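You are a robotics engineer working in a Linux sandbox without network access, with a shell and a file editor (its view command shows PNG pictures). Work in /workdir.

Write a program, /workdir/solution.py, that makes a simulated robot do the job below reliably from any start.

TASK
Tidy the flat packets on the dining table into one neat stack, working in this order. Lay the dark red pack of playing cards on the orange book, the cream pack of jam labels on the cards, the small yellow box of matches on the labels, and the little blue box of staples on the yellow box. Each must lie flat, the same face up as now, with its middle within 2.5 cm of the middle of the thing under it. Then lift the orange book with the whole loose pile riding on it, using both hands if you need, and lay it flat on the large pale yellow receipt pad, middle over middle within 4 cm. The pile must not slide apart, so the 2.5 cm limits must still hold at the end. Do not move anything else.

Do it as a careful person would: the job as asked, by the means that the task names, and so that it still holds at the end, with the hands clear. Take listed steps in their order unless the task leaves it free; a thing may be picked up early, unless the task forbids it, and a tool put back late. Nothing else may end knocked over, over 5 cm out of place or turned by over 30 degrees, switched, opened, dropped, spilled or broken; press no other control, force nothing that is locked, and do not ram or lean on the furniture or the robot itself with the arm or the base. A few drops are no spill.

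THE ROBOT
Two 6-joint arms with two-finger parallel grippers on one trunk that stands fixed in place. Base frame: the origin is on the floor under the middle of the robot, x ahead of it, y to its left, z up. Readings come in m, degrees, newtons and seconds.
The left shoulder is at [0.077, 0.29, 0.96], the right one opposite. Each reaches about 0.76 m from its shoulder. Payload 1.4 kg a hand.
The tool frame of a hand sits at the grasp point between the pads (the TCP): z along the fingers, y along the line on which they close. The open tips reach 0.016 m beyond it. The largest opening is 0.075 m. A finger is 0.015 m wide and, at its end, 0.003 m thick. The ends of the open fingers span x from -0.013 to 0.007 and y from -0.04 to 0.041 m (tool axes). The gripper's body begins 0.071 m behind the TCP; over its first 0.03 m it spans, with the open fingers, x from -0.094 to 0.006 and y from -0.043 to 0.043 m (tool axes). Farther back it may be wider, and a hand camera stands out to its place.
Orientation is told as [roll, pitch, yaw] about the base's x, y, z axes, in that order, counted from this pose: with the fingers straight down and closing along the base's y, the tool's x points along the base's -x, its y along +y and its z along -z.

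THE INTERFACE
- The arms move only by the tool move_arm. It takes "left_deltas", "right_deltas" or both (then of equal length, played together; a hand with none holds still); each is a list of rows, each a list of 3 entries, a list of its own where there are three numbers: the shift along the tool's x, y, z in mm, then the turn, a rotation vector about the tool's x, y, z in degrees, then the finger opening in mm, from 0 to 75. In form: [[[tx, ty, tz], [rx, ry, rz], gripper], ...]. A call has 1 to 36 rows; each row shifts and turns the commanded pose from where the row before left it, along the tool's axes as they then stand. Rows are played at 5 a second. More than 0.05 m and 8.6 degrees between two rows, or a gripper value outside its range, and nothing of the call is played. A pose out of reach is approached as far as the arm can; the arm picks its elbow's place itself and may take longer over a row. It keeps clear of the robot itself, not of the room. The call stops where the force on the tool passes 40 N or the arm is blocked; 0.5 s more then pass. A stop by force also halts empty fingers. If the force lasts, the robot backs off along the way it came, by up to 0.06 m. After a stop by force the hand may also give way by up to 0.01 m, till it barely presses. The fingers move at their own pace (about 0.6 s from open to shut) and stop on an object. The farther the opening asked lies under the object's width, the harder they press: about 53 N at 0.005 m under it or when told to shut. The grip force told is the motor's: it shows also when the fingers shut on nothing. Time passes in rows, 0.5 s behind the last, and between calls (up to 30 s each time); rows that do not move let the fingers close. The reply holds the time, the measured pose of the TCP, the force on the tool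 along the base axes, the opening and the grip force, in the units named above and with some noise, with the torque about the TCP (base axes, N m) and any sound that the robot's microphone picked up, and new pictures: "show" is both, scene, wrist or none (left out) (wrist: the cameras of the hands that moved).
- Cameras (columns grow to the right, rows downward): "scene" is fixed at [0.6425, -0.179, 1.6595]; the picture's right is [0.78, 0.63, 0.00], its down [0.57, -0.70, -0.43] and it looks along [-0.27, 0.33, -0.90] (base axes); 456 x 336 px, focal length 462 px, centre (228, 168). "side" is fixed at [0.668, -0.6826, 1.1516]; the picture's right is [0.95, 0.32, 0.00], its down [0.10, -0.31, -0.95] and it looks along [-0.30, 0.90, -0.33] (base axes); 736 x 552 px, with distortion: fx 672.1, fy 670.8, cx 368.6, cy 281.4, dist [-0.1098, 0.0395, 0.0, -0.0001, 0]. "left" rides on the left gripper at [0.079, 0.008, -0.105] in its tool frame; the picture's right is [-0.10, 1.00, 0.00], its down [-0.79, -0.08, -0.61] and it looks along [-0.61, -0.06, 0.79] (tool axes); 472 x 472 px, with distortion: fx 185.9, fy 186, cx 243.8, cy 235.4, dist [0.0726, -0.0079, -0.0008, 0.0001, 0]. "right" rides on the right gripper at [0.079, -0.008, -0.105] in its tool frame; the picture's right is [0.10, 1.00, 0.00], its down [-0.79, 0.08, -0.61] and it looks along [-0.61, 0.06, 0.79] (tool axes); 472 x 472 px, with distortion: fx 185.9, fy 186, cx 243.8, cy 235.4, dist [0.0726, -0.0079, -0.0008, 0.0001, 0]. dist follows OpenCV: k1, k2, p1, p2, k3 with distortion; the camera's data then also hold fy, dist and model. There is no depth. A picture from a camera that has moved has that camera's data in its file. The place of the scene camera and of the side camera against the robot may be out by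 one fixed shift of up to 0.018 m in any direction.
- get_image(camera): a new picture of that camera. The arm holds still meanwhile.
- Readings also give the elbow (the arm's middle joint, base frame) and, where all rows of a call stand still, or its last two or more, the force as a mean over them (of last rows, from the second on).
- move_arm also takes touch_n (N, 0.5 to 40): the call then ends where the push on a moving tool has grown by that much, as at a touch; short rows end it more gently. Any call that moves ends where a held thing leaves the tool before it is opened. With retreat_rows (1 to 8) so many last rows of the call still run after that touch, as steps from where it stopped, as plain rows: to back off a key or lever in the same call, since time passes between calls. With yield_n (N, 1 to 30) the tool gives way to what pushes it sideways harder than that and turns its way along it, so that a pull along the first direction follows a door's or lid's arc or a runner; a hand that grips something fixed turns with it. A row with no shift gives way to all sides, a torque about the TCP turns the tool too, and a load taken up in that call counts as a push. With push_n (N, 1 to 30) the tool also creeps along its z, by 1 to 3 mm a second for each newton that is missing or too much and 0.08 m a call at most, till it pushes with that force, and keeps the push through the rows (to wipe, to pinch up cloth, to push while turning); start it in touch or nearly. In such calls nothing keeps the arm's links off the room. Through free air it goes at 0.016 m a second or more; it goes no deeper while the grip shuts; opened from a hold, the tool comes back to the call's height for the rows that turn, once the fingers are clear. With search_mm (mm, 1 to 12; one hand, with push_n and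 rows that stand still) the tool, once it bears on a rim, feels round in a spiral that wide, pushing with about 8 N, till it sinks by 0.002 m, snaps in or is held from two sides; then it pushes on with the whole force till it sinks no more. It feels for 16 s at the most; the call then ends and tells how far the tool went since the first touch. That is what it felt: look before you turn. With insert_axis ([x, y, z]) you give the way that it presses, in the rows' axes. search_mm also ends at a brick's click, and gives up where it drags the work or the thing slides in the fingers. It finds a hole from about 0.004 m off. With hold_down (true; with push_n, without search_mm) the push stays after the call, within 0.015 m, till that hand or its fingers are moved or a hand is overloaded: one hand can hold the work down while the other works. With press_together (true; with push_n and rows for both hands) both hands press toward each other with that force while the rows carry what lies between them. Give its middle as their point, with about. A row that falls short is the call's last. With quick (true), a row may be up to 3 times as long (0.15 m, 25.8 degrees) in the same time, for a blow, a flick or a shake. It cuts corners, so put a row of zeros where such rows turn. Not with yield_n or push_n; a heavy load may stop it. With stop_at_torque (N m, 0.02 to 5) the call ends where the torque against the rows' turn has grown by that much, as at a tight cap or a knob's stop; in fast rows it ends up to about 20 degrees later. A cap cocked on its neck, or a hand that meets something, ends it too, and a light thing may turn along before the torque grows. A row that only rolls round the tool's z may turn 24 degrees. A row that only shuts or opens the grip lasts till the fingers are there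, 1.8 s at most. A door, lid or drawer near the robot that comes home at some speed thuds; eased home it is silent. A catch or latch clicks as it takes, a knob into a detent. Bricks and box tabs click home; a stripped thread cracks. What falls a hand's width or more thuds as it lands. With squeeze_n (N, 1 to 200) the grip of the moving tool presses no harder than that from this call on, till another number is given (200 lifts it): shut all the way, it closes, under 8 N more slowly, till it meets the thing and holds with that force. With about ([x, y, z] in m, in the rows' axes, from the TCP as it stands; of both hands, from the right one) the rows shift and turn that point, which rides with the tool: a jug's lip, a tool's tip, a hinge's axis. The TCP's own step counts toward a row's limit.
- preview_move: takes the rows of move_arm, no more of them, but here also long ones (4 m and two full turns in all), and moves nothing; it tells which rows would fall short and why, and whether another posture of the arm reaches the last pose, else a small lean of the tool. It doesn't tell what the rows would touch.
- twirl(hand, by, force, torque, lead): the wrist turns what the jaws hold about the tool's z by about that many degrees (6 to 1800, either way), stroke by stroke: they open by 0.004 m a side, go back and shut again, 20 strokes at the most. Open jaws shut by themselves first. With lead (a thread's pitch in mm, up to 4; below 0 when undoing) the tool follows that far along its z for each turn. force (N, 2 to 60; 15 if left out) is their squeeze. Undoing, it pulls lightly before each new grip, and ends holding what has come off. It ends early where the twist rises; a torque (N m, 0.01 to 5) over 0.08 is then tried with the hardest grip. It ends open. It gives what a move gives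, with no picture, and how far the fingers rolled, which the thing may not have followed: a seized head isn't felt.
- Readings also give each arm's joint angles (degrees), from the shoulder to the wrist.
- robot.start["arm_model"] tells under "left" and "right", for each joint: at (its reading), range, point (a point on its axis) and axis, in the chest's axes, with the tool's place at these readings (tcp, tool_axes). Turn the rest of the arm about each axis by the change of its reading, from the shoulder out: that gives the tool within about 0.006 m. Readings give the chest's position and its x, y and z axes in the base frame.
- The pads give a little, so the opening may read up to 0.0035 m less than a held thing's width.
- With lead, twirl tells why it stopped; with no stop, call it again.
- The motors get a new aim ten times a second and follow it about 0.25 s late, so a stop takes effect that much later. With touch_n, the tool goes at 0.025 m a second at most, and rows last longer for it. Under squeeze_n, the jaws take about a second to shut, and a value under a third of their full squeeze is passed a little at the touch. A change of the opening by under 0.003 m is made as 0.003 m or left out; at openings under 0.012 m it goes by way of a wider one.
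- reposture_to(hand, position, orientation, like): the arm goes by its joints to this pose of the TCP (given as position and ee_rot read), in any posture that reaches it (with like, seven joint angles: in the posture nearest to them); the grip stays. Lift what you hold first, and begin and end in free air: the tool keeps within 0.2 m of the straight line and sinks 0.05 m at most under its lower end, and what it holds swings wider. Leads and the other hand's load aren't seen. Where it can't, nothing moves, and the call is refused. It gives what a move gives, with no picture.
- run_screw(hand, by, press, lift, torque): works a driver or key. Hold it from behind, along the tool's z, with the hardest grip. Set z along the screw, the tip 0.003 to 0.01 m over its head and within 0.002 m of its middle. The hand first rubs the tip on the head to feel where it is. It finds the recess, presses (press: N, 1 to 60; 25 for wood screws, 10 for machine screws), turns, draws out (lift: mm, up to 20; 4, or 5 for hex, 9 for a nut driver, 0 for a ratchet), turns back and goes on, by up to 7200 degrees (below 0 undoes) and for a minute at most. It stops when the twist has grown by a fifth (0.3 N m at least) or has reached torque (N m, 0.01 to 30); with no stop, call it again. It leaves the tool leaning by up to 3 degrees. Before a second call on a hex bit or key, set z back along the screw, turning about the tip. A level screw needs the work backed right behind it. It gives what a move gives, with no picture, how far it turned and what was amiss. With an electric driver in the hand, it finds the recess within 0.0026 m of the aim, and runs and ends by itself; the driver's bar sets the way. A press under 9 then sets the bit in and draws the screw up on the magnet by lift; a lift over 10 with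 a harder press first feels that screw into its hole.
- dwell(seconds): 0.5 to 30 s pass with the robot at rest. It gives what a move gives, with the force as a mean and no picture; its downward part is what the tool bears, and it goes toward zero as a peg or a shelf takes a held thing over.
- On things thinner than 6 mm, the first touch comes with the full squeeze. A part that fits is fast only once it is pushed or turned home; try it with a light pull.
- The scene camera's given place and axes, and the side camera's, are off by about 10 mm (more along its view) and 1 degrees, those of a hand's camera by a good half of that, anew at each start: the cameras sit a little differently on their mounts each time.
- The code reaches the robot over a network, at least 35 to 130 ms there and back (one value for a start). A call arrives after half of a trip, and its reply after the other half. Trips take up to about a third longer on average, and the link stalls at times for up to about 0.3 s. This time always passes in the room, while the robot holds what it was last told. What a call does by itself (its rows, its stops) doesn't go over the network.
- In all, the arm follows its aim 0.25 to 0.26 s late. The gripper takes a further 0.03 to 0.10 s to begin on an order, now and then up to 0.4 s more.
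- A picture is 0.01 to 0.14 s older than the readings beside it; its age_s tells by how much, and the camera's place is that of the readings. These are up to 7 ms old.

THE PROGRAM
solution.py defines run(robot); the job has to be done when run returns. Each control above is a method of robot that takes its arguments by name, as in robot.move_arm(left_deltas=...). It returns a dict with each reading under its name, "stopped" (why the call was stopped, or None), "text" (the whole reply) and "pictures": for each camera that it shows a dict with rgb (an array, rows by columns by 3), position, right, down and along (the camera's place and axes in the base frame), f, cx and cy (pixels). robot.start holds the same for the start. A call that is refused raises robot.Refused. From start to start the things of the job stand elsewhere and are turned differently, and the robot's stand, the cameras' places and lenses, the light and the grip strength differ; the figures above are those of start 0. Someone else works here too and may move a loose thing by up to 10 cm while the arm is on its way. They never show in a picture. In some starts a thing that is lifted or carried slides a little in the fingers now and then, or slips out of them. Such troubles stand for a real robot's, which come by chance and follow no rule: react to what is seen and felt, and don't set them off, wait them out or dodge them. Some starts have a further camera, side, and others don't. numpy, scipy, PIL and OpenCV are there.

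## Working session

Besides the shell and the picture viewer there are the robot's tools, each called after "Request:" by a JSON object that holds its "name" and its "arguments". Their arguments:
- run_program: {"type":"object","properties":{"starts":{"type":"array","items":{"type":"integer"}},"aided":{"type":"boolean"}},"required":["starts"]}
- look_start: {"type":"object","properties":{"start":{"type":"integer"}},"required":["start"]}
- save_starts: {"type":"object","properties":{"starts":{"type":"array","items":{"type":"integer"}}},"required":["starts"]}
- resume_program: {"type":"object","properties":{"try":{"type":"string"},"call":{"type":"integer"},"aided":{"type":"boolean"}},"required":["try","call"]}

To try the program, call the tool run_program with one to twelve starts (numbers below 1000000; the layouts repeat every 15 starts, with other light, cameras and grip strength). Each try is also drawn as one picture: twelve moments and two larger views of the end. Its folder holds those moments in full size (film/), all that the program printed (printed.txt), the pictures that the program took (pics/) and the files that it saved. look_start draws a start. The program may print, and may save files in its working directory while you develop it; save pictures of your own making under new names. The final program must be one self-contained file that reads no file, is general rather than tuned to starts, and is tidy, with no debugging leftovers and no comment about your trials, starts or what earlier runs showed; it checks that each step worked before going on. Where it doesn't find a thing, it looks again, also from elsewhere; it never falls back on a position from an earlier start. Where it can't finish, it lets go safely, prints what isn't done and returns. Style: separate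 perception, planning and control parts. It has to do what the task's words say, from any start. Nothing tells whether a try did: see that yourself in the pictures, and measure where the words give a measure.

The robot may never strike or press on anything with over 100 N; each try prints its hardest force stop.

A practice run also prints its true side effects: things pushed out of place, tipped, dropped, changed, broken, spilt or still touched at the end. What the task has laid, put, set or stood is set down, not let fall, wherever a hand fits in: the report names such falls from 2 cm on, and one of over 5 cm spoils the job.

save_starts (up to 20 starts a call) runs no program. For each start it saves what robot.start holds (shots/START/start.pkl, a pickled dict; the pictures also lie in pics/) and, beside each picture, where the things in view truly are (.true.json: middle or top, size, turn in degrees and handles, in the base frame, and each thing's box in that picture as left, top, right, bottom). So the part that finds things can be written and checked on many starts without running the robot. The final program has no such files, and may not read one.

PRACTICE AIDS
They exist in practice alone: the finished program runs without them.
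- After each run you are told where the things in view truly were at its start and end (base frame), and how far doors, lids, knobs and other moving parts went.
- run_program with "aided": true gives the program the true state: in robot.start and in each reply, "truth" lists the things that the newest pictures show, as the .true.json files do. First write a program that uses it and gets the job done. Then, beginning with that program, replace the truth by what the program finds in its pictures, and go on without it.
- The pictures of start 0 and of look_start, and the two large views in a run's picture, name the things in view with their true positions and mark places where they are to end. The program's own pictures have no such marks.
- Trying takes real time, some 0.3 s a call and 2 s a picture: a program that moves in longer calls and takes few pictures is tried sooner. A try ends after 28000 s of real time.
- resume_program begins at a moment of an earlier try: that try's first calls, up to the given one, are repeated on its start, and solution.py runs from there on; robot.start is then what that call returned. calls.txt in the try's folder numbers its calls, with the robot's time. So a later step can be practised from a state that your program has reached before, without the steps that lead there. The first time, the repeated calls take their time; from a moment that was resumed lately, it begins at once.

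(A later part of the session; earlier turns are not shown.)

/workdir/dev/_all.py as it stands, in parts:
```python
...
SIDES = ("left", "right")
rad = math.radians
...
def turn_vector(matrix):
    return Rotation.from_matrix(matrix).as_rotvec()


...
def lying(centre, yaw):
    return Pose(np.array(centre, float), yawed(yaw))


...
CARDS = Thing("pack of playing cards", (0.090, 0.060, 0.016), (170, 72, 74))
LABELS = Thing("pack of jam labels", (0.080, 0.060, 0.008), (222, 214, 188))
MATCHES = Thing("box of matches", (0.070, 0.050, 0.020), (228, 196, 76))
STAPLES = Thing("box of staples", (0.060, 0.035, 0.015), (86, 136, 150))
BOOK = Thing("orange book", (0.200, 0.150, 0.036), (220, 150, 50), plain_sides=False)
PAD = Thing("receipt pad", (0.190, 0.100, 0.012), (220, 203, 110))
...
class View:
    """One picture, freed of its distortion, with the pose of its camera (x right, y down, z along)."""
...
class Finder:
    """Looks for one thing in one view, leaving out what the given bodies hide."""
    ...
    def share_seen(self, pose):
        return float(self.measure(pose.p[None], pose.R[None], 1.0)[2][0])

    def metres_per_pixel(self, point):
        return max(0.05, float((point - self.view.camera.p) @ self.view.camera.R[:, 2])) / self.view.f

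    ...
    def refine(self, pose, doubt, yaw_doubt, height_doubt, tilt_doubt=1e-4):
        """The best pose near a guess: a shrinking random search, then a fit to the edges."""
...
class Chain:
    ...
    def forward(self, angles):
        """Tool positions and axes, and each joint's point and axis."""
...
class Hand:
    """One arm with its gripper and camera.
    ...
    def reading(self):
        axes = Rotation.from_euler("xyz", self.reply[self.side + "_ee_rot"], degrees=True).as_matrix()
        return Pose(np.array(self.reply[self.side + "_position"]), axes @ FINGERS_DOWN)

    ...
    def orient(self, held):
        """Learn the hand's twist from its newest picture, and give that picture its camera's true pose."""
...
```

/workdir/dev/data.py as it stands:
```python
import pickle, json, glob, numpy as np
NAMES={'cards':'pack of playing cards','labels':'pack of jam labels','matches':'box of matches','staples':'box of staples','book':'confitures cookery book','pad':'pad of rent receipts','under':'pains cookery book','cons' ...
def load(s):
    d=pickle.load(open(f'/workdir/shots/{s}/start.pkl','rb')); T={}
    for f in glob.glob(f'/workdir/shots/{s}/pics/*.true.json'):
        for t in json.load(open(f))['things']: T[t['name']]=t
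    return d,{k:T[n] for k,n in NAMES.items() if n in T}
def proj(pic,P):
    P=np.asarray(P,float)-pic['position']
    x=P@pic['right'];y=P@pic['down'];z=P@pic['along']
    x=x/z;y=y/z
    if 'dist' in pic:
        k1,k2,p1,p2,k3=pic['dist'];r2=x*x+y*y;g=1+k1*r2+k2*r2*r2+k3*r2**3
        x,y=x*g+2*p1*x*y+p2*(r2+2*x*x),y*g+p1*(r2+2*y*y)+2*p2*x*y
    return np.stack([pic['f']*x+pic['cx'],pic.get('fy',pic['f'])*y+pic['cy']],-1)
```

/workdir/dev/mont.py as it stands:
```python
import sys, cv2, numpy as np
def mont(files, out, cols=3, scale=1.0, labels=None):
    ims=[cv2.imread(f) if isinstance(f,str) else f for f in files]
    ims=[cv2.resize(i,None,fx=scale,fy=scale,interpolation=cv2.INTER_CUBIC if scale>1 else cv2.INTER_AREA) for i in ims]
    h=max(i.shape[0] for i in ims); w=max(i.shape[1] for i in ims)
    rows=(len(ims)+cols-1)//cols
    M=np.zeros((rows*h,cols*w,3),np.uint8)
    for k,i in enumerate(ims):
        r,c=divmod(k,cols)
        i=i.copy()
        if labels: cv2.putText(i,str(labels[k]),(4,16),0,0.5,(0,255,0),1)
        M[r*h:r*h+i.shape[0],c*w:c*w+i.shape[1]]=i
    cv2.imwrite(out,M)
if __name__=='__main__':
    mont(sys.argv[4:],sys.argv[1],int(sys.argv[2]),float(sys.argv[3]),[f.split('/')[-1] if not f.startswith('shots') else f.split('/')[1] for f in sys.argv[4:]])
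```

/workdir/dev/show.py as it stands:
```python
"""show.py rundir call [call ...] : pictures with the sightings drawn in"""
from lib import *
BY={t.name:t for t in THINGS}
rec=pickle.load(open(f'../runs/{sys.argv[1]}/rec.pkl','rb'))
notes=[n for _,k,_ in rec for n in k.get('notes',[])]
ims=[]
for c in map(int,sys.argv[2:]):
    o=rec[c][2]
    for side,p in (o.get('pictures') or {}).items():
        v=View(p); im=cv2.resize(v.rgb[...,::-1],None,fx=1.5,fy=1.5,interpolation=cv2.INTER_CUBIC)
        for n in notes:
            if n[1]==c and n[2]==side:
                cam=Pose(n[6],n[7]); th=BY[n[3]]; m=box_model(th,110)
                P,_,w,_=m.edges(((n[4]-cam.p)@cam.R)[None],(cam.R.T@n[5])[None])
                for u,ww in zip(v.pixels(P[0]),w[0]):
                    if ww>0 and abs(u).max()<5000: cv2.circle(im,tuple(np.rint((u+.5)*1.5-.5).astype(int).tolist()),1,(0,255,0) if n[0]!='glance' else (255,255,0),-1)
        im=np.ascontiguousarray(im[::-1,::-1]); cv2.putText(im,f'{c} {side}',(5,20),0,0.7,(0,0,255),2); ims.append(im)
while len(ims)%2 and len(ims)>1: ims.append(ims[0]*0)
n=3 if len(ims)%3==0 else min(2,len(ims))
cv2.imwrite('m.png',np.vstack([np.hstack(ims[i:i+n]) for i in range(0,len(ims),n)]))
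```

```bash
cd /workdir/dev && cat > jo.py <<'E'
from lib import *
TN={CARDS:'pack of playing cards',LABELS:'pack of jam labels',MATCHES:'box of matches',STAPLES:'box of staples',BOOK:'confitures cookery book',PAD:'pad of rent receipts'}
def data(run,last):
    rec=pickle.load(open(f'../runs/{run}/rec.pkl','rb'))
    class R: start=rec[0][2]
    H={s:Hand(R,s) for s in SIDES}; out={s:[] for s in SIDES}
    for i,(n,k,o) in enumerate(rec[1:last],1):
        for c,p in (o.get('pictures') or {}).items():
            if c not in H: continue
            h=H[c]; h.reply=o; h.view=View(p); h.orient(()); T={t['name']:t for t in o.get('truth') or []}; errs=[]
            for th,nm in TN.items():
                t=T.get(nm)
                if not t or (th is BOOK and abs(t['centre'][2]-0.808)>0.001): continue
                pose=lying(t['centre'],0 if th is BOOK else rad(t['yaw']+(90 if th in(CARDS,PAD) else 0)))
                f=Finder(h.view,th,h.view.bodies)
                if f.share_seen(pose)<0.6 or f.metres_per_pixel(pose.p)>0.0017: continue
                s=max((f.refine(pose,d,rad(2),d) for d in(0.005,0.012)),key=lambda s:s.quality)
                if s.quality>1.75: errs.append((s.quality/f.metres_per_pixel(pose.p),pose.p-s.pose.p))
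            e=max(errs,key=lambda x:x[0])[1] if errs else None
            out[c].append((i,h.angles,turn_vector(h.pose.R@h.reading.R.T),e,np.array(o[c+'_ft_force'])))
    return out,H
if __name__=='__main__':
    D={}
    for run,last in(('008_start0',200),('008_start3',130)):
        out,H=data(run,last)
        for s in SIDES: D[run,s]=(out[s],H[s].chain)
    pickle.dump(D,open('jo.pkl','wb'))
E
OMP_NUM_THREADS=1 python3 jo.py; cat > jo2.py <<'E'
from lib import *
D=pickle.load(open('jo.pkl','rb'))
for key,(rows,ch) in D.items():
    A=[];b=[];Js=[]
    for i,q,w,e,F in rows:
        p,R,pts,dirs=ch.forward(q[None]); Jw=np.c_[dirs[0].T,np.zeros((3,3))]; Jp=np.c_[np.cross(dirs[0],p[0]-pts[0]).T,np.eye(3)]; Js.append((Jw,Jp))
        A.append(Jw/rad(0.5)); b.append(w/rad(0.5))
        if e is not None: A.append(Jp/0.002); b.append(e/0.002)
    A.append(np.diag([1/rad(5)]*6+[1/0.01]*3)); b.append(np.zeros(9))
    x=np.linalg.lstsq(np.vstack(A),np.concatenate(b),rcond=None)[0]; print(key,np.degrees(x[:6]).round(2),(x[6:]*1000).round(1))
    for (i,q,w,e,F),(Jw,Jp) in list(zip(rows,Js))[:40:2 if len(rows)>20 else 1]:
        print('  ',i,np.degrees(q).round(),'w',np.degrees(w).round(1),'res',np.degrees(w-Jw@x).round(1),*(('e',(e*1000).round(),'res',((e-Jp@x)*1000).round()) if e is not None else ()))
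E
OMP_NUM_THREADS=1 python3 jo2.py
```

```text
('008_start0', 'left') [-0.44  1.29 -2.33 -1.17 -0.34 -2.13] [-16.6  -0.2   2.4]
   5 [ 0. 16. 88. 73. 91.  2.] w [-0.6 -2.3 -1.8] res [-0.3 -0.2 -0.1] e [-3.  3.  7.] res [-1.  1.  3.]
   7 [29. 30. 68. 79. 92. 31.] w [-1.  -1.8 -1.5] res [ 0.3 -0.   0.2] e [-3. -4.  0.] res [ 0. -1. -3.]
   9 [ 31.  11.  86.  54. 107.  28.] w [-0.3 -1.8 -1.7] res [-0.  -0.1 -0.1]
('008_start0', 'right') [ 0.18  0.41 -0.26  1.12  0.79 -3.47] [1.7 0.4 2.1]
   14 [38. 39. 52. 83. 92. 41.] w [-1.4  0.2  3.4] res [ 0.4 -0.2 -0.2] e [-0. -3.  2.] res [0. 3. 2.]
   18 [ 27.   1.  99.  48. 105.  26.] w [-2.6  0.5  2.6] res [ 0.5 -0.3 -0. ] e [-2. -5.  0.] res [-2. -0.  1.]
   27 [ 49.  68.  45.  39.  67. -32.] w [-1.9 -1.9  2.4] res [-0.5 -0.1 -0.2] e [ 7. -8. -5.] res [ 5. -5. -3.]
   46 [ 30.  53.  47.  50. 104.  27.] w [-3.   0.8  2.9] res [0.1 0.2 0.2] e [-7. -2. -1.] res [-6.  2.  1.]
   59 [ 30.  51.  47.  50. 105.  29.] w [-3.1  1.   2.6] res [ 0.1  0.3 -0. ] e [-3. -3. -2.] res [-1.  2.  0.]
   66 [ 19.  21. 132.   0.  73. -26.] w [-2.1 -1.   2.4] res [ 0.1 -0.5 -0.4] e [ 1. -5. -0.] res [ 1. -1.  1.]
   82 [ 29.  63.  22.  68. 103.  29.] w [-2.6  0.9  2.9] res [0.3 0.2 0.1] e [-3. -5. -3.] res [-1. -0. -1.]
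   97 [ 29.  63.  20.  68. 102.  30.] w [-2.7  0.5  3. ] res [ 0.3 -0.1  0.2] e [-5. -4. -2.] res [-3.  1. -0.]
   105 [ 45.  43.  89.  22.  70. -33.] w [-1.9 -1.7  2.7] res [-0.4 -0.2 -0.1] e [ 5. -5. -1.] res [ 3. -2.  1.]
   121 [ 30.  57.  31.  63. 105.  30.] w [-2.7  0.9  3.1] res [0.3 0.1 0.4] e [-4. -1. -2.] res [-2.  4.  0.]
   139 [ 29.  57.  31.  64. 103.  30.] w [-2.6  0.6  3. ] res [ 0.4 -0.1  0.2] e [-4. -2. -1.] res [-2.  3.  1.]
   146 [ 43.  30. 121. -11.  98.  14.] w [-3.3 -1.   2.3] res [-0.  -0.3  0. ] e [ 0. -6. -2.] res [-1. -1. -0.]
   160 [ 20.  59.  24.  69.  58. -42.] w [-1.9 -1.3  2.7] res [-0.1 -0.1  0.2] e [ 1. -3. -1.] res [-0. -1.  2.]
   176 [ 20.  52.  39.  60.  58. -42.] w [-2.  -1.2  2.3] res [-0.2  0.  -0.1] e [ 3. -4. -2.] res [ 1. -2.  1.]
   185 [ -3.  65. 105. -67.  14.  80.] w [-0.9 -2.3 -0.1] res [ 0.2 -0.3  0.3]
('008_start3', 'left') [-0.84  0.01 -0.69 -3.19 -0.97  3.57] [-18.1   2.3   3.2]
   5 [ 0. 19. 85. 76. 89. -5.] w [-0.7 -3.9  4.4] res [ 0.3 -0.   0. ] e [-1.  1.  5.] res [ 1. -1.  2.]
   7 [30. 32. 65. 82. 90. 25.] w [-2.4 -2.9  4.4] res [ 0.5  0.  -0. ] e [-3. -9.  6.] res [-0. -3.  2.]
   9 [ 31.  13.  83.  57. 108.  24.] w [-4.1 -3.   3.5] res [ 0.5 -0.   0.1]
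   23 [  1.  15. 119.  44.  73. -94.] w [-1.3 -3.   4.3] res [-0.2 -0.1  0.1] e [-2.  5.  7.] res [1. 1. 0.]
   26 [  2.  27. 117.  40.  71. -93.] w [-1.1 -2.7  4.3] res [-0.2  0.   0. ]
   33 [  3.  16. 123.  39. 129.  87.] w [-1.6 -5.8  3.6] res [-0.2  0.3 -0. ]
   37 [  9.  22. 114.  55. 129.  97.] w [-1.4 -6.1  3.9] res [ 0.  -0.1  0.2]
   40 [ 11.  28. 117.  47. 130.  99.] w [-1.5 -6.2  3.8] res [ 0.1 -0.2  0.1]
   55 [  -6.   21.  116.   45.   49. -104.] w [-1.1 -1.3  3.6] res [-0.4  0.3  0.1] e [-2.  9.  7.] res [ 1.  2. -0.]
   79 [  4.   4. 145.  -9.  89.   1.] w [-3.4 -3.5  3.1] res [-0.1  0.1  0.2] e [-4. -1. 12.] res [-3. -1. -2.]
   92 [ 7. 34. 97. 53. 90.  2.] w [-1.6 -3.8  4.3] res [-0.4 -0.1 -0.2] e [-0. -1. -0.] res [ 1. -1. -2.]
   105 [ 8. 33. 95. 55. 91.  2.] w [-1.3 -4.1  4.3] res [-0.1 -0.3 -0.2] e [-1. -2.  1.] res [ 0. -1. -1.]
   117 [ 8. 33. 95. 55. 91.  2.] w [-1.3 -4.   4.2] res [-0.1 -0.2 -0.2] e [-1. -2.  1.] res [ 0. -1. -1.]
   129 [ 8. 33. 96. 55. 91.  2.] w [-1.  -3.9  4.4] res [ 0.2 -0.1 -0.1] e [-2.  4.  4.] res [-1.  5.  2.]
('008_start3', 'right') [ 0.49  0.26  0.56  2.25  1.35 -0.1 ] [ 9.  -3.   6.1]
   14 [38. 38. 56. 80. 92. 38.] w [-2.7  1.4  0.3] res [ 0.3 -0.2 -0.1] e [  2. -10.   1.] res [ 1.  1. -1.]
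   16 [11. 21. 82. 71. 89. 12.] w [-1.6  2.2  0.5] res [ 0.3 -0.5  0. ] e [-2. -6.  3.] res [0. 0. 1.]
   18 [ 27.  -0. 101.  46. 104.  23.] w [-2.1  2.3 -0.1] res [0.3 0.  0.1] e [-1. -9. -2.] res [-1. -1.  0.]
   49 [ 53.  74.  22.  51.  68. -29.] w [-3.6  0.9 -0.1] res [-0.4 -0.   0. ]
   61 [ 53.  67.  36.  44.  69. -31.] w [-3.5  1.2 -0.1] res [-0.3  0.3  0. ]
   65 [ 55.  80.  13.  54.  70. -29.] w [-1.7 -0.3 -0.2] res [ 1.5 -1.1 -0.1]
   70 [ 55.  80.  22.  45.  70. -28.] w [-3.3  1.1 -0.1] res [-0.1  0.4  0.1]
   85 [ 53.  73.  30.  44.  70. -30.] w [-3.7  1.1 -0.1] res [-0.5  0.3  0.1]
   98 [ 53.  70.  35.  41.  70. -29.] w [-3.5  0.9 -0.2] res [-0.3 -0.  -0. ]
   111 [ 53.  71.  32.  43.  69. -29.] w [-3.7  1.  -0.1] res [-0.5  0.1  0.1]
   123 [ 54.  70.  35.  41.  70. -29.] w [-3.7  1.1 -0.1] res [-0.5  0.2  0.1]
```

```bash
cd /workdir/dev && OMP_NUM_THREADS=1 python3 show.py 008_start0 59 183 185 207 222 227; python3 - <<'E'
import pickle,numpy as np
r=pickle.load(open('../runs/008_start0/rec.pkl','rb'))
for i in range(185,272):
    n,k,o=r[i]
    if 'right_deltas' in k or o.get('pictures'):
        T={t['name']:t for t in o.get('truth') or []}; b=T.get('confitures cookery book'); s=T.get('box of staples')
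        d=np.array([x[0] for x in k.get('right_deltas',[[[0,0,0]]])]).sum(0).round(0)
        print(i,d,o['right_position'],o['right_ee_rot'],np.round(o['right_joint angles'])[[1,3,4,5,6]],o['right_ft_force'],o['right_opening'],*( (b['centre'],b['tilt'],b['foot_top_z'],s and s['centre']) if b and o.get('pictures') else ()), 'OOR' if 'out of reach' in o['text'] else '')
E
```

```text
185 [0. 0. 0.] [0.4975, -0.1481, 0.8152] [86.8, 3.1, -16.4] [ 65. 105. -66.  14.  80.] [-2.4, 0.6, 3.1] 0.0537 [0.57, -0.04, 0.808] 90 [0.79, 0.826] [0.566, -0.045, 0.877] 
186 [-1. -1. 10.] [0.4999, -0.1423, 0.8144] [86.9, 2.4, -16.3] [ 66. 104. -68.  15.  81.] [-3.7, -1.6, 6.3] 0.0537 
187 [ 0. -0.  4.] [0.5011, -0.1379, 0.8133] [86.9, 2.5, -16.2] [ 66. 103. -68.  15.  81.] [-3.0, -0.1, 4.6] 0.0537 
188 [0. 0. 4.] [0.5019, -0.1351, 0.8126] [86.9, 2.4, -16.2] [ 67. 103. -68.  16.  81.] [-3.6, -0.9, 3.6] 0.0537 
189 [0. 1. 4.] [0.5029, -0.1301, 0.8135] [86.9, 2.4, -16.2] [ 67. 103. -68.  16.  82.] [-3.0, -1.0, 3.4] 0.0537 
190 [-0.  0.  4.] [0.504, -0.1265, 0.8143] [87.0, 2.2, -16.2] [ 67. 102. -68.  16.  82.] [-2.7, -0.9, 2.8] 0.0537 
191 [-0.  0.  4.] [0.5053, -0.1228, 0.8142] [87.0, 2.3, -16.2] [ 67. 102. -68.  17.  82.] [-3.3, -0.8, 3.2] 0.0537 
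192 [0. 0. 4.] [0.5067, -0.1186, 0.8137] [87.0, 2.3, -16.2] [ 67. 102. -69.  18.  83.] [-2.0, -1.5, 2.1] 0.0537 
193 [0. 0. 4.] [0.5081, -0.1151, 0.8133] [87.0, 2.3, -16.2] [ 68. 101. -69.  18.  83.] [-3.7, -0.8, 3.0] 0.0537 
194 [0. 0. 2.] [0.5081, -0.1119, 0.8136] [86.9, 2.3, -16.2] [ 68. 101. -69.  18.  83.] [-2.9, 0.0, 3.9] 0.0537 
195 [-0.  0.  2.] [0.5092, -0.1104, 0.814] [87.0, 2.2, -16.2] [ 68. 101. -69.  19.  83.] [-2.9, -1.1, 2.4] 0.0537 
196 [0. 0. 2.] [0.5096, -0.108, 0.8138] [87.0, 2.3, -16.2] [ 68. 100. -69.  19.  83.] [-3.2, -1.3, 2.2] 0.0537 
197 [0. 0. 3.] [0.5109, -0.1064, 0.8139] [87.0, 2.1, -16.2] [ 68. 100. -69.  19.  83.] [-1.3, -0.3, 2.1] 0.0537 
198 [0. 0. 2.] [0.5112, -0.1034, 0.8136] [87.0, 2.1, -16.2] [ 68. 100. -69.  20.  84.] [-3.3, -0.4, 3.4] 0.0537 
199 [0. 0. 2.] [0.5114, -0.1025, 0.8135] [87.0, 2.2, -16.3] [ 68. 100. -69.  20.  84.] [-3.3, -1.3, 3.7] 0.0537 
200 [0. 0. 3.] [0.5116, -0.1022, 0.8135] [87.0, 2.4, -16.3] [ 68. 100. -69.  20.  84.] [-3.5, -3.3, 3.8] 0.0537 
201 [0. 0. 3.] [0.5118, -0.102, 0.8134] [87.0, 2.5, -16.3] [ 68. 100. -69.  20.  84.] [-4.8, -4.1, 3.8] 0.0537 
202 [-0. -0. -5.] [0.5117, -0.1025, 0.8136] [87.0, 2.5, -16.2] [ 68. 100. -69.  20.  84.] [-2.6, -2.0, 2.6] 0.0537 
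203 [0. 0. 0.] [0.5115, -0.1026, 0.8133] [87.1, 2.5, -16.2] [ 68. 100. -69.  20.  84.] [-2.5, -2.1, 1.9] 0.0365 
204 [0. 0. 0.] [0.5115, -0.1026, 0.8133] [87.1, 2.5, -16.2] [ 68. 100. -69.  20.  84.] [-2.8, -1.8, 1.5] 0.0365 
206 [0 0 0] [0.5116, -0.1026, 0.8133] [87.1, 2.5, -16.2] [ 68. 100. -69.  20.  84.] [-3.5, -2.3, 2.1] 0.0365 [0.57, -0.04, 0.808] 90 [0.79, 0.826] [0.566, -0.045, 0.878] 
207 [0 0 0] [0.5116, -0.1026, 0.8133] [87.1, 2.5, -16.2] [ 68. 100. -69.  20.  84.] [-3.4, -1.3, 3.0] 0.0365 [0.57, -0.04, 0.808] 90 [0.79, 0.826] [0.566, -0.045, 0.878] 
208 [-2. 21. -3.] [0.5114, -0.103, 0.8175] [87.5, 4.0, -16.0] [ 68. 100. -70.  19.  87.] [1.3, 0.0, -5.7] 0.0365 
209 [-1. 16. -2.] [0.5128, -0.1043, 0.8234] [87.5, 6.0, -15.7] [ 68.  99. -69.  18.  89.] [2.0, -0.6, -8.5] 0.0362 
210 [ 0. 10. -1.] [0.514, -0.1048, 0.8297] [87.4, 7.5, -15.4] [ 67.  99. -68.  18.  90.] [0.4, 1.8, -9.0] 0.0359 
211 [ 1.  4. -1.] [0.514, -0.1048, 0.8334] [87.8, 8.6, -15.2] [ 67.  99. -69.  18.  92.] [3.6, 1.0, -10.8] 0.0359 
212 [ 0. -0. -0.] [0.5127, -0.1052, 0.8336] [88.0, 8.3, -14.8] [ 67.  99. -69.  18.  92.] [-1.0, 2.1, -8.6] 0.0359 
213 [-1.  0.  0.] [0.512, -0.1036, 0.8316] [88.2, 7.7, -14.1] [ 67.  98. -70.  17.  92.] [-7.1, -0.8, -1.0] 0.0359 
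214 [-2.  2. -1.] [0.5126, -0.1056, 0.8301] [88.2, 6.4, -14.1] [ 68.  98. -70.  17.  90.] [0.6, 0.6, -7.7] 0.0359 
215 [-1.  4.  1.] [0.5125, -0.1052, 0.8304] [88.2, 6.4, -14.1] [ 68.  98. -70.  17.  91.] [-0.7, 0.5, -7.9] 0.0359 
216 [0 0 0] [0.5125, -0.1052, 0.8303] [88.2, 6.4, -14.1] [ 68.  98. -70.  17.  91.] [-0.5, 0.9, -7.6] 0.0359 [0.569, -0.039, 0.817] 85 [0.79, 0.845] [0.571, -0.043, 0.887] 
217 [-2. 27. -2.] [0.5113, -0.1065, 0.8435] [89.5, 8.4, -13.2] [ 67.  99. -74.  16.  96.] [3.4, 1.1, -13.6] 0.0359 
218 [-6. 41. -1.] [0.5092, -0.1103, 0.8835] [91.8, 5.2, -9.6] [ 64.  98. -80.  12. 103.] [2.5, 0.2, -13.1] 0.0359 
219 [-9.  3.  2.] [0.5151, -0.1103, 0.89] [92.5, 3.6, -10.4] [ 64.  97. -81.  13. 104.] [-7.1, 1.5, -7.4] 0.0359 
220 [-3. -4.  1.] [0.5191, -0.11, 0.891] [92.5, 3.7, -11.1] [ 64.  96. -81.  14. 104.] [-4.9, 1.4, -6.4] 0.0359 
221 [ 0. -5. -0.] [0.5211, -0.1098, 0.8914] [92.7, 3.6, -11.8] [ 64.  96. -81.  14. 104.] [-0.4, 1.1, -8.9] 0.0359 
222 [0 0 0] [0.521, -0.1097, 0.8912] [92.6, 3.6, -11.8] [ 64.  96. -81.  14. 104.] [-1.9, 0.0, -6.2] 0.0359 [0.575, -0.041, 0.886] 89 [0.863, 0.909] [0.573, -0.049, 0.956] 
223 [ 2. -2. 28.] [0.5274, -0.0854, 0.8819] [91.5, 5.4, -14.1] [ 64.  96. -75.  20. 100.] [-6.2, -0.6, -6.2] 0.0359 
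224 [ 5.  7. 31.] [0.5301, -0.0558, 0.8733] [89.8, 7.2, -15.9] [ 64.  96. -69.  25.  97.] [-1.1, -1.6, -10.8] 0.0359 
225 [ 3. 14. 29.] [0.5348, -0.0289, 0.8812] [89.3, 6.3, -16.2] [ 63.  94. -65.  28.  95.] [-5.1, -2.0, -7.0] 0.0359 
226 [ 3.  5. 28.] [0.5409, -0.0012, 0.9059] [91.3, 1.3, -15.7] [ 62.  90. -64.  31.  93.] [3.8, 0.3, -3.7] 0.0397 
227 [0 0 0] [0.5409, -0.0014, 0.9049] [91.0, 1.7, -15.7] [ 62.  90. -64.  31.  93.] [3.3, 0.4, -3.1] 0.0394 [0.603, 0.069, 0.879] 88 [0.842, 0.916] [0.637, 0.247, 0.843] 
228 [0 0 0] [0.5408, -0.0014, 0.9048] [91.0, 1.7, -15.7] [ 62.  90. -64.  31.  93.] [3.3, 0.1, -3.4] 0.0394 [0.603, 0.069, 0.879] 88 [0.842, 0.916] [0.637, 0.247, 0.843] 
229 [0 0 0] [0.5408, -0.0013, 0.9048] [91.0, 1.7, -15.7] [ 62.  90. -64.  31.  93.] [3.8, 0.7, -3.1] 0.0394 [0.603, 0.07, 0.879] 87 [0.842, 0.916] [0.637, 0.247, 0.843] 
230 [ 2.  3. -6.] [0.5381, -0.0019, 0.9128] [97.2, 1.8, -12.5] [ 68.  85. -78.  28. 105.] [-3.4, -0.1, -3.7] 0.0394 
231 [-5. -3. -3.] [0.5405, -0.0038, 0.9082] [97.2, 0.6, -12.3] [ 69.  84. -78.  28. 104.] [2.9, 1.3, -10.4] 0.0394 
232 [-3.  2. -1.] [0.5412, -0.0053, 0.9087] [97.4, 1.0, -12.4] [ 69.  84. -78.  28. 105.] [-5.6, -0.2, -5.7] 0.0394 
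233 [-2.  1.  1.] [0.5428, -0.006, 0.909] [97.5, 1.0, -13.0] [ 69.  84. -78.  28. 105.] [-6.7, -0.6, -4.4] 0.0394 
234 [-0.  1.  1.] [0.5443, -0.0059, 0.9102] [97.7, 1.0, -13.5] [ 69.  84. -78.  29. 105.] [2.2, 0.4, -7.8] 0.0394 
235 [ 1. -0.  0.] [0.5435, -0.0059, 0.9084] [97.6, 1.2, -13.6] [ 69.  84. -79.  29. 105.] [6.2, 1.5, -11.4] 0.0394 
236 [0. 1. 1.] [0.5424, -0.0055, 0.9063] [97.4, 1.0, -13.6] [ 69.  84. -79.  29. 105.] [2.8, 0.5, -10.1] 0.0394 
237 [-1.  3.  1.] [0.5425, -0.0057, 0.9064] [97.4, 1.0, -13.6] [ 69.  84. -79.  29. 105.] [-0.6, -0.2, -8.8] 0.0394 
238 [0 0 0] [0.5426, -0.0057, 0.9065] [97.4, 1.0, -13.6] [ 69.  84. -79.  29. 105.] [-0.8, 0.0, -8.3] 0.0394 [0.601, 0.071, 0.891] 90 [0.865, 0.917] [0.637, 0.247, 0.843] 
239 [  4. -21.  -7.] [0.5418, -0.0068, 0.8969] [96.9, 1.6, -13.1] [ 70.  84. -78.  28. 105.] [-12.4, -1.3, -1.4] 0.0394 
240 [  3. -12.  -4.] [0.5397, -0.0072, 0.8882] [96.6, 1.9, -12.5] [ 71.  83. -79.  28. 105.] [-1.9, 0.9, -5.5] 0.0392 
241 [ 1. -3. -1.] [0.5401, -0.0077, 0.887] [96.7, 1.8, -12.2] [ 72.  82. -79.  27. 105.] [-5.4, -0.3, -3.7] 0.0392 
242 [ 1. -2. -0.] [0.5398, -0.0075, 0.8867] [96.8, 1.9, -12.2] [ 72.  82. -79.  27. 105.] [-3.3, -0.2, -3.7] 0.0389 
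243 [0 0 0] [0.5398, -0.0076, 0.8867] [96.8, 1.9, -12.2] [ 72.  82. -79.  27. 105.] [-2.7, -0.1, -3.7] 0.0389 [0.598, 0.07, 0.872] 89 [0.846, 0.898] [0.637, 0.247, 0.843] 
244 [ 1. -5. 25.] [0.5458, 0.0133, 0.8836] [98.6, 2.2, -11.6] [ 76.  76. -80.  29. 108.] [-10.9, -3.8, 0.9] 0.0386 
245 [ 3. -5. 29.] [0.5506, 0.0461, 0.8753] [100.7, 4.3, -10.3] [ 83.  64. -78.  32. 112.] [-4.1, -1.4, -5.6] 0.0386 
246 [0 0 0] [0.5506, 0.0461, 0.8753] [100.7, 4.3, -10.2] [ 83.  64. -78.  32. 112.] [-5.3, -3.0, -4.5] 0.0386 [0.611, 0.122, 0.864] 87 [0.839, 0.89] [0.637, 0.249, 0.843] 
247 [-4. -2. 29.] [0.5615, 0.071, 0.8773] [99.9, 4.8, -10.4] [ 86.  56. -70.  34. 110.] [-14.9, -5.4, -0.1] 0.0386 
248 [-3.  1. 30.] [0.5715, 0.0992, 0.8852] [99.2, 2.4, -10.7] [ 89.  46. -61.  36. 105.] [-11.3, -4.0, -3.5] 0.0386 
249 [0 0 0] [0.5715, 0.0992, 0.8852] [99.2, 2.4, -10.7] [ 89.  46. -60.  36. 105.] [-11.1, -4.6, -2.6] 0.0386 [0.632, 0.174, 0.871] 88 [0.849, 0.894] [0.644, 0.3, 0.801] 
250 [-18. -19.  -6.] [0.592, 0.1004, 0.8945] [100.4, -1.9, -11.4] [ 98.  24. -50.  35. 103.] [-4.2, -0.4, -3.5] 0.0386 
251 [-22. -46. -11.] [0.6068, 0.0981, 0.8767] [99.0, -4.9, -15.8] [101.  20. -46.  38.  96.] [4.8, 2.7, -4.8] 0.0386 
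252 [ -7. -29.  -8.] [0.611, 0.098, 0.8736] [97.3, -3.2, -16.0] [101.  19. -42.  39.  96.] [-6.2, -0.9, 5.2] 0.0383 
253 [ -3. -25.  -8.] [0.6115, 0.0965, 0.8731] [97.8, -4.6, -16.5] [100.  21. -44.  39.  95.] [4.2, 5.0, 0.5] 0.0381 
254 [ -2. -25.  -7.] [0.6149, 0.0954, 0.8698] [97.0, -3.8, -16.9] [102.  17. -40.  39.  95.] [-3.2, 2.5, 7.9] 0.0378 
255 [0 0 0] [0.6154, 0.095, 0.87] [97.0, -3.8, -17.0] [102.  17. -40.  39.  95.] [-1.5, 3.2, 7.4] 0.0378 [0.676, 0.166, 0.869] 94 [0.841, 0.896] [0.645, 0.3, 0.801] 
256 [37.  4. -9.] [0.6061, 0.0813, 0.8657] [97.7, 0.0, -16.5] [ 94.  36. -53.  38. 100.] [-10.0, -2.0, 10.9] 0.0378 
257 [30. -3.  9.] [0.6007, 0.0839, 0.8653] [97.9, 0.6, -13.7] [ 97.  30. -51.  36. 102.] [4.7, 0.7, 4.6] 0.0378 
258 [23. -3.  9.] [0.5935, 0.0847, 0.865] [97.8, 0.8, -11.7] [ 97.  31. -52.  34. 102.] [13.3, 1.3, 1.5] 0.0375 
259 [-53.   6. -19.] [0.5977, 0.0784, 0.8639] [97.5, 0.3, -13.3] [ 95.  35. -53.  35. 101.] [-10.7, -3.8, 11.0] 0.0373 
260 [ 7. 36.  8.] [0.5975, 0.0796, 0.8663] [97.4, 1.5, -13.0] [ 95.  35. -53.  35. 102.] [-3.9, -2.0, 3.0] 0.037 
261 [0. 2. 1.] [0.5975, 0.0796, 0.867] [97.4, 1.8, -13.0] [ 94.  36. -53.  35. 102.] [12.6, 5.0, -4.9] 0.0367 
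262 [0 0 0] [0.5973, 0.0798, 0.8665] [97.3, 1.8, -13.0] [ 94.  36. -53.  35. 102.] [7.6, 3.3, -2.0] 0.0367 [0.664, 0.15, 0.862] 90 [0.84, 0.884] [0.644, 0.3, 0.801] 
263 [0. 0. 0.] [0.5974, 0.0797, 0.8718] [98.0, 1.5, -12.8] [ 94.  35. -54.  35. 103.] [0.1, -0.2, 0.4] 0.0427 
264 [0. 0. 0.] [0.5974, 0.0797, 0.8718] [97.9, 1.5, -12.8] [ 94.  35. -54.  35. 103.] [0.0, -0.6, 0.6] 0.0427 
265 [ -0.   1. -10.] [0.5938, 0.0733, 0.8674] [98.2, 0.8, -13.1] [ 93.  40. -57.  35. 103.] [-3.0, 0.2, 2.4] 0.0427 
266 [ -2.   6. -12.] [0.5916, 0.0586, 0.859] [97.0, 2.2, -13.0] [ 91.  46. -59.  33. 103.] [11.7, 3.8, -6.5] 0.0427 
267 [-0. 14. -6.] [0.5912, 0.0506, 0.869] [97.0, 2.0, -13.0] [ 88.  50. -61.  32. 103.] [10.5, 3.6, -5.9] 0.0427 
268 [ 1.  4. -9.] [0.5876, 0.0422, 0.8718] [97.3, 2.0, -12.6] [ 86.  53. -63.  32. 104.] [12.6, 3.3, -8.0] 0.0427 
269 [ -1.   1. -11.] [0.5861, 0.0307, 0.8715] [97.6, 1.5, -12.8] [ 85.  56. -66.  31. 104.] [7.6, 1.9, -4.9] 0.0427 
270 [ 2. 51. -3.] [0.5832, 0.0219, 0.9239] [98.1, 0.6, -12.7] [ 75.  64. -66.  30. 105.] [6.5, 3.2, -2.9] 0.0427 
271 [0 0 0] [0.5832, 0.0219, 0.9238] [98.1, 0.6, -12.7] [ 75.  64. -66.  30. 105.] [6.3, 1.6, -3.1] 0.0427 [0.664, 0.15, 0.861] 90 [0.842, 0.88] [0.644, 0.3, 0.801] 
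```

View /workdir/dev/m.png

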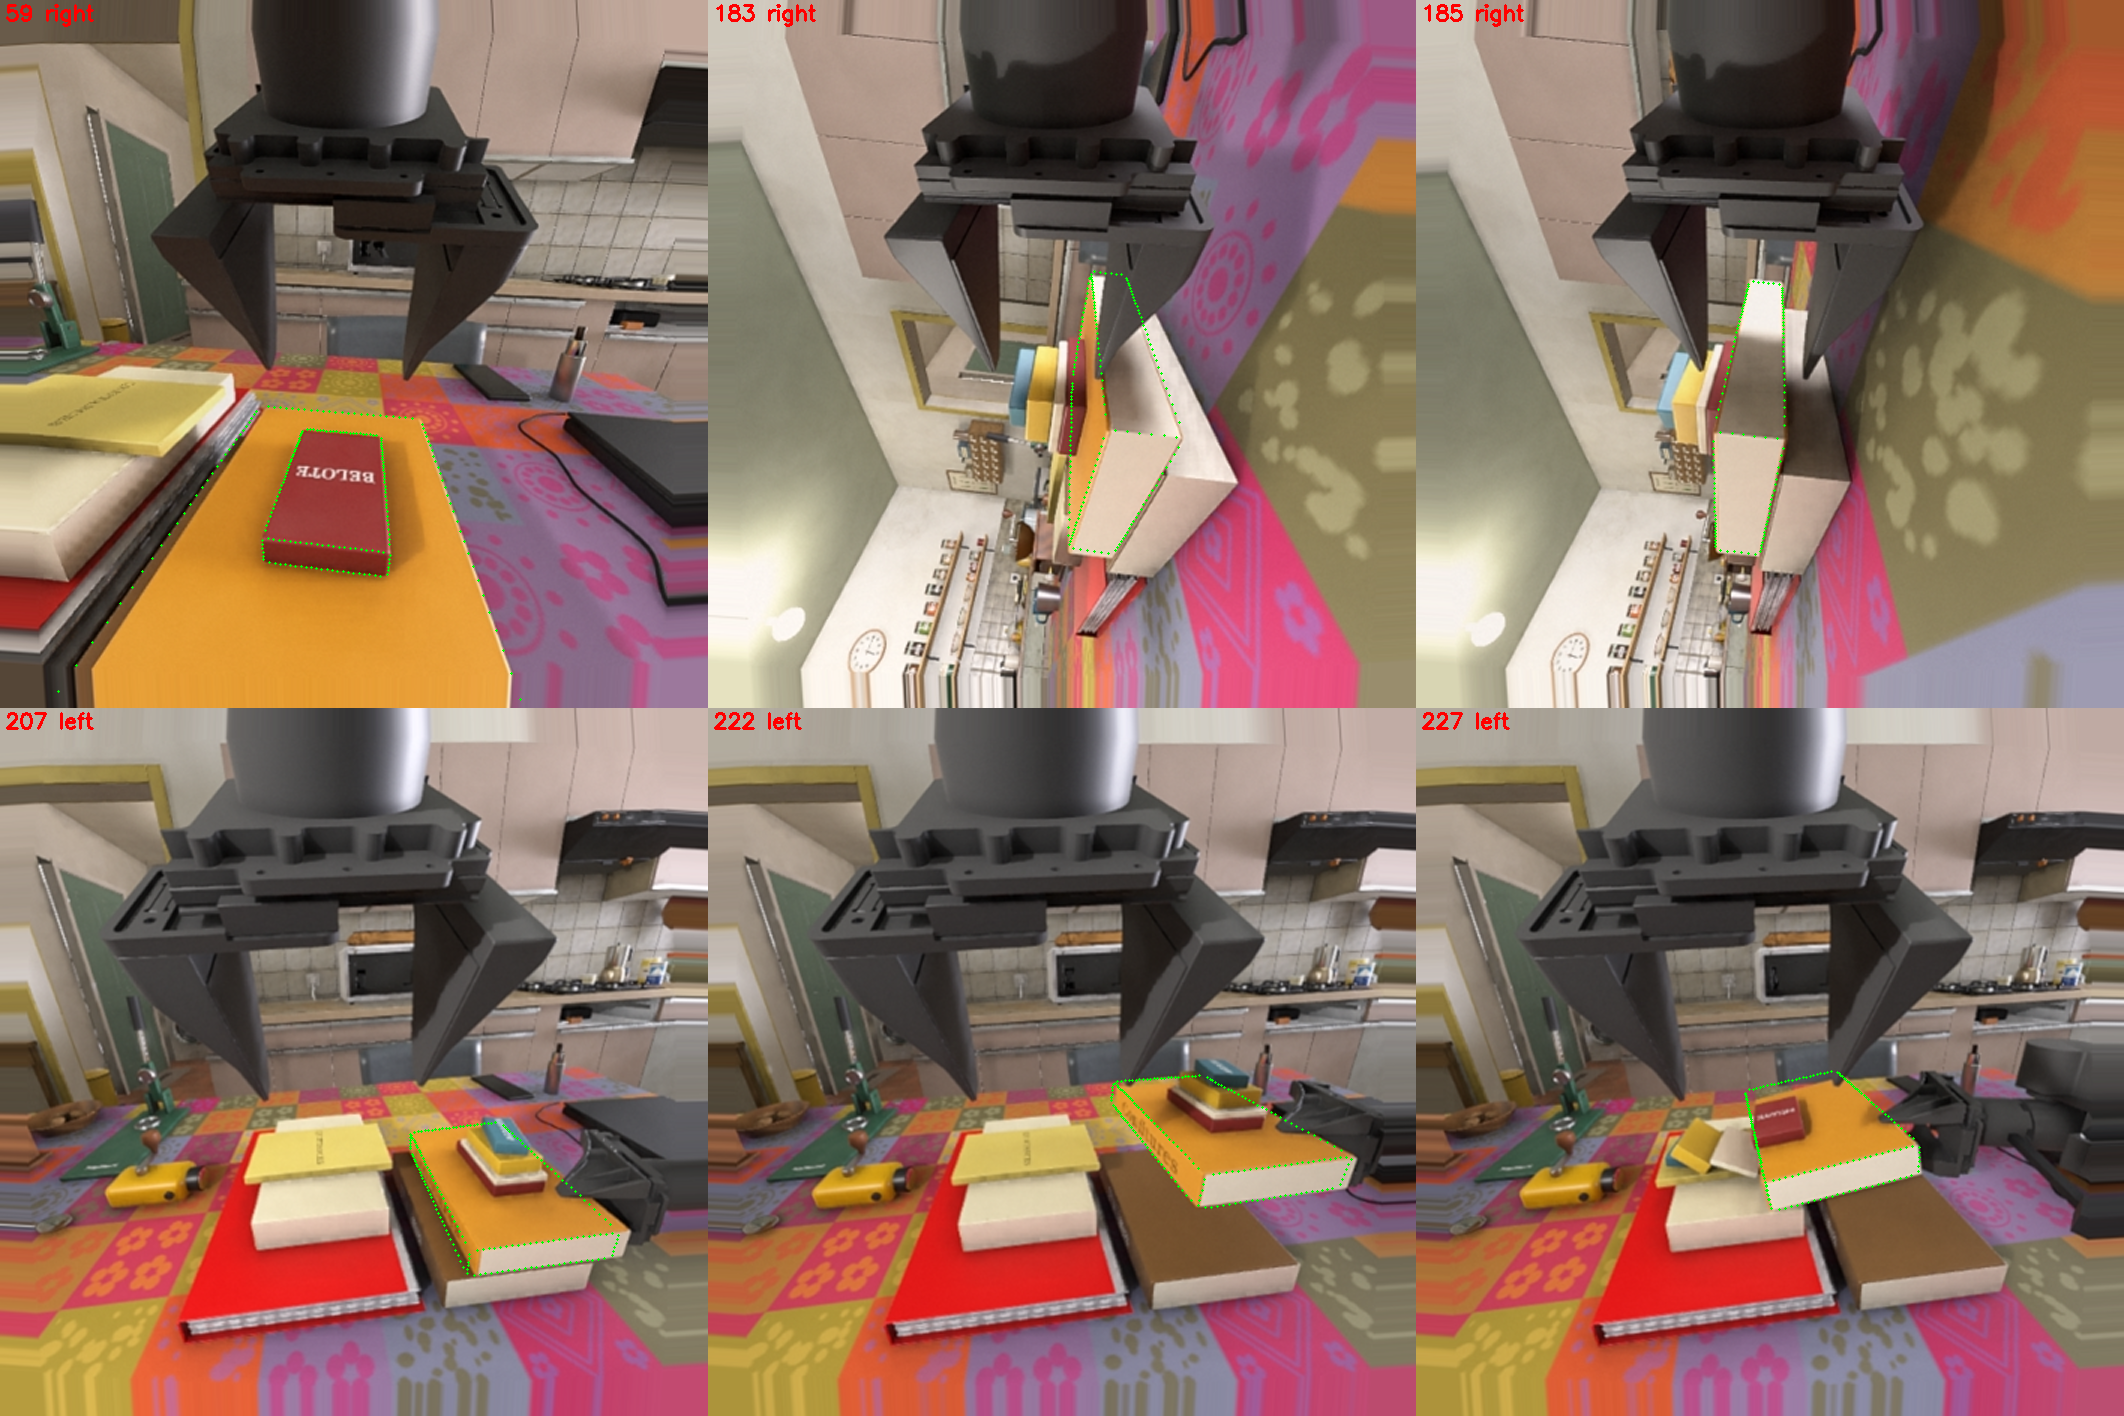

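```bash
cd /workdir/dev; python3 - <<'E'
import pickle,numpy as np
r=pickle.load(open('../runs/008_start0/rec.pkl','rb'))
for i in (221,223,224,225,226,227):
    n,k,o=r[i]
    print(i,o['time_s'],o['right_grip_force'],o['right_moment'],[l for l in o['text'].split('\n') if not l.startswith(('left_','right_','time','chest','truth'))][:3])
    print('   ',np.round(k.get('right_deltas',[[[0]*3,[0]*3]])[0][:2],2).tolist(),len(k.get('right_deltas',[])))
for i in (222,227):
    for t in r[i][2]['truth']:
        if any(w in t['name'] for w in('confit','pack','box','pad')): print(i,t)
E
sed -n 222,228p ../runs/008_start0/calls.txt
```

```text
221 323.6 52.8 [-0.58, 0.58, 0.01] ["right joints allow a turn about the tool's z of: [10.0, -100.0]"]
    [[0.5, -5.19, -0.41], [0.11, -0.62, 0.41]] 1
223 326.1 53.2 [-0.58, 0.41, 0.02] ["right joints allow a turn about the tool's z of: [10.0, -130.0]"]
    [[0.38, -0.51, 6.93], [0.03, -0.22, 0.07]] 4
224 327.4 53.1 [-0.59, 0.63, 0.0] ["right joints allow a turn about the tool's z of: [20.0, -160.0]"]
    [[1.19, 1.71, 7.66], [-0.08, -0.05, -0.12]] 4
225 329.1 52.9 [-0.59, 0.58, -0.01] ["right joints allow a turn about the tool's z of: [20.0, -210.0]"]
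    [[0.6, 2.9, 5.8], [-0.17, 0.02, -0.38]] 5
226 330.4 52.0 [-0.59, 0.34, 0.0] ["right joints allow a turn about the tool's z of: [20.0, -210.0]"]
    [[0.82, 1.35, 7.12], [-0.16, -0.16, -0.2]] 4
227 331.2 53.1 [-0.62, 0.37, 0.0] ["left joints allow a turn about the tool's z of: [150.0, -90.0]"]
    [[0, 0, 0], [0, 0, 0]] 0
222 {'name': 'pack of playing cards', 'centre': [0.574, -0.045, 0.912], 'size': [0.06, 0.09, 0.016], 'yaw': 92.0, 'tilt': 3, 'foot_top_z': [0.902, 0.922]}
222 {'name': 'confitures cookery book', 'centre': [0.575, -0.041, 0.886], 'size': [0.036, 0.15, 0.2], 'yaw': 113.0, 'tilt': 89, 'foot_top_z': [0.863, 0.909]}
222 {'name': 'pack of jam labels', 'centre': [0.57, -0.046, 0.924], 'size': [0.08, 0.06, 0.008], 'yaw': -178.0, 'tilt': 3, 'foot_top_z': [0.918, 0.93]}
222 {'name': 'box of matches', 'centre': [0.571, -0.047, 0.938], 'size': [0.07, 0.05, 0.02], 'yaw': -178.0, 'tilt': 3, 'foot_top_z': [0.927, 0.95]}
222 {'name': 'box of staples', 'centre': [0.573, -0.049, 0.956], 'size': [0.06, 0.035, 0.015], 'yaw': -14.0, 'tilt': 3, 'foot_top_z': [0.947, 0.965]}
222 {'name': 'pad of rent receipts', 'centre': [0.64, 0.18, 0.829], 'size': [0.1, 0.19, 0.012], 'yaw': 180.0, 'tilt': 0, 'foot_top_z': [0.823, 0.835]}
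227 {'name': 'pack of playing cards', 'centre': [0.604, 0.12, 0.895], 'size': [0.06, 0.09, 0.016], 'yaw': 83.0, 'tilt': 12, 'foot_top_z': [0.88, 0.911]}
227 {'name': 'confitures cookery book', 'centre': [0.603, 0.069, 0.879], 'size': [0.036, 0.15, 0.2], 'yaw': -104.0, 'tilt': 88, 'foot_top_z': [0.842, 0.916]}
227 {'name': 'pack of jam labels', 'centre': [0.616, 0.171, 0.848], 'size': [0.08, 0.06, 0.008], 'yaw': 167.0, 'tilt': 162, 'foot_top_z': [0.835, 0.861]}
227 {'name': 'box of matches', 'centre': [0.624, 0.225, 0.858], 'size': [0.07, 0.05, 0.02], 'yaw': 166.0, 'tilt': 147, 'foot_top_z': [0.835, 0.88]}
227 {'name': 'box of staples', 'centre': [0.637, 0.247, 0.843], 'size': [0.06, 0.035, 0.015], 'yaw': -14.0, 'tilt': 180, 'foot_top_z': [0.835, 0.85]}
227 {'name': 'pad of rent receipts', 'centre': [0.641, 0.185, 0.829], 'size': [0.1, 0.19, 0.012], 'yaw': -178.0, 'tilt': 0, 'foot_top_z': [0.823, 0.835]}
222 324.4 s move_arm
223 326.1 s move_arm
224 327.4 s move_arm
225 329.1 s move_arm
226 330.4 s move_arm
227 331.2 s move_arm
228 332.2 s move_arm
```

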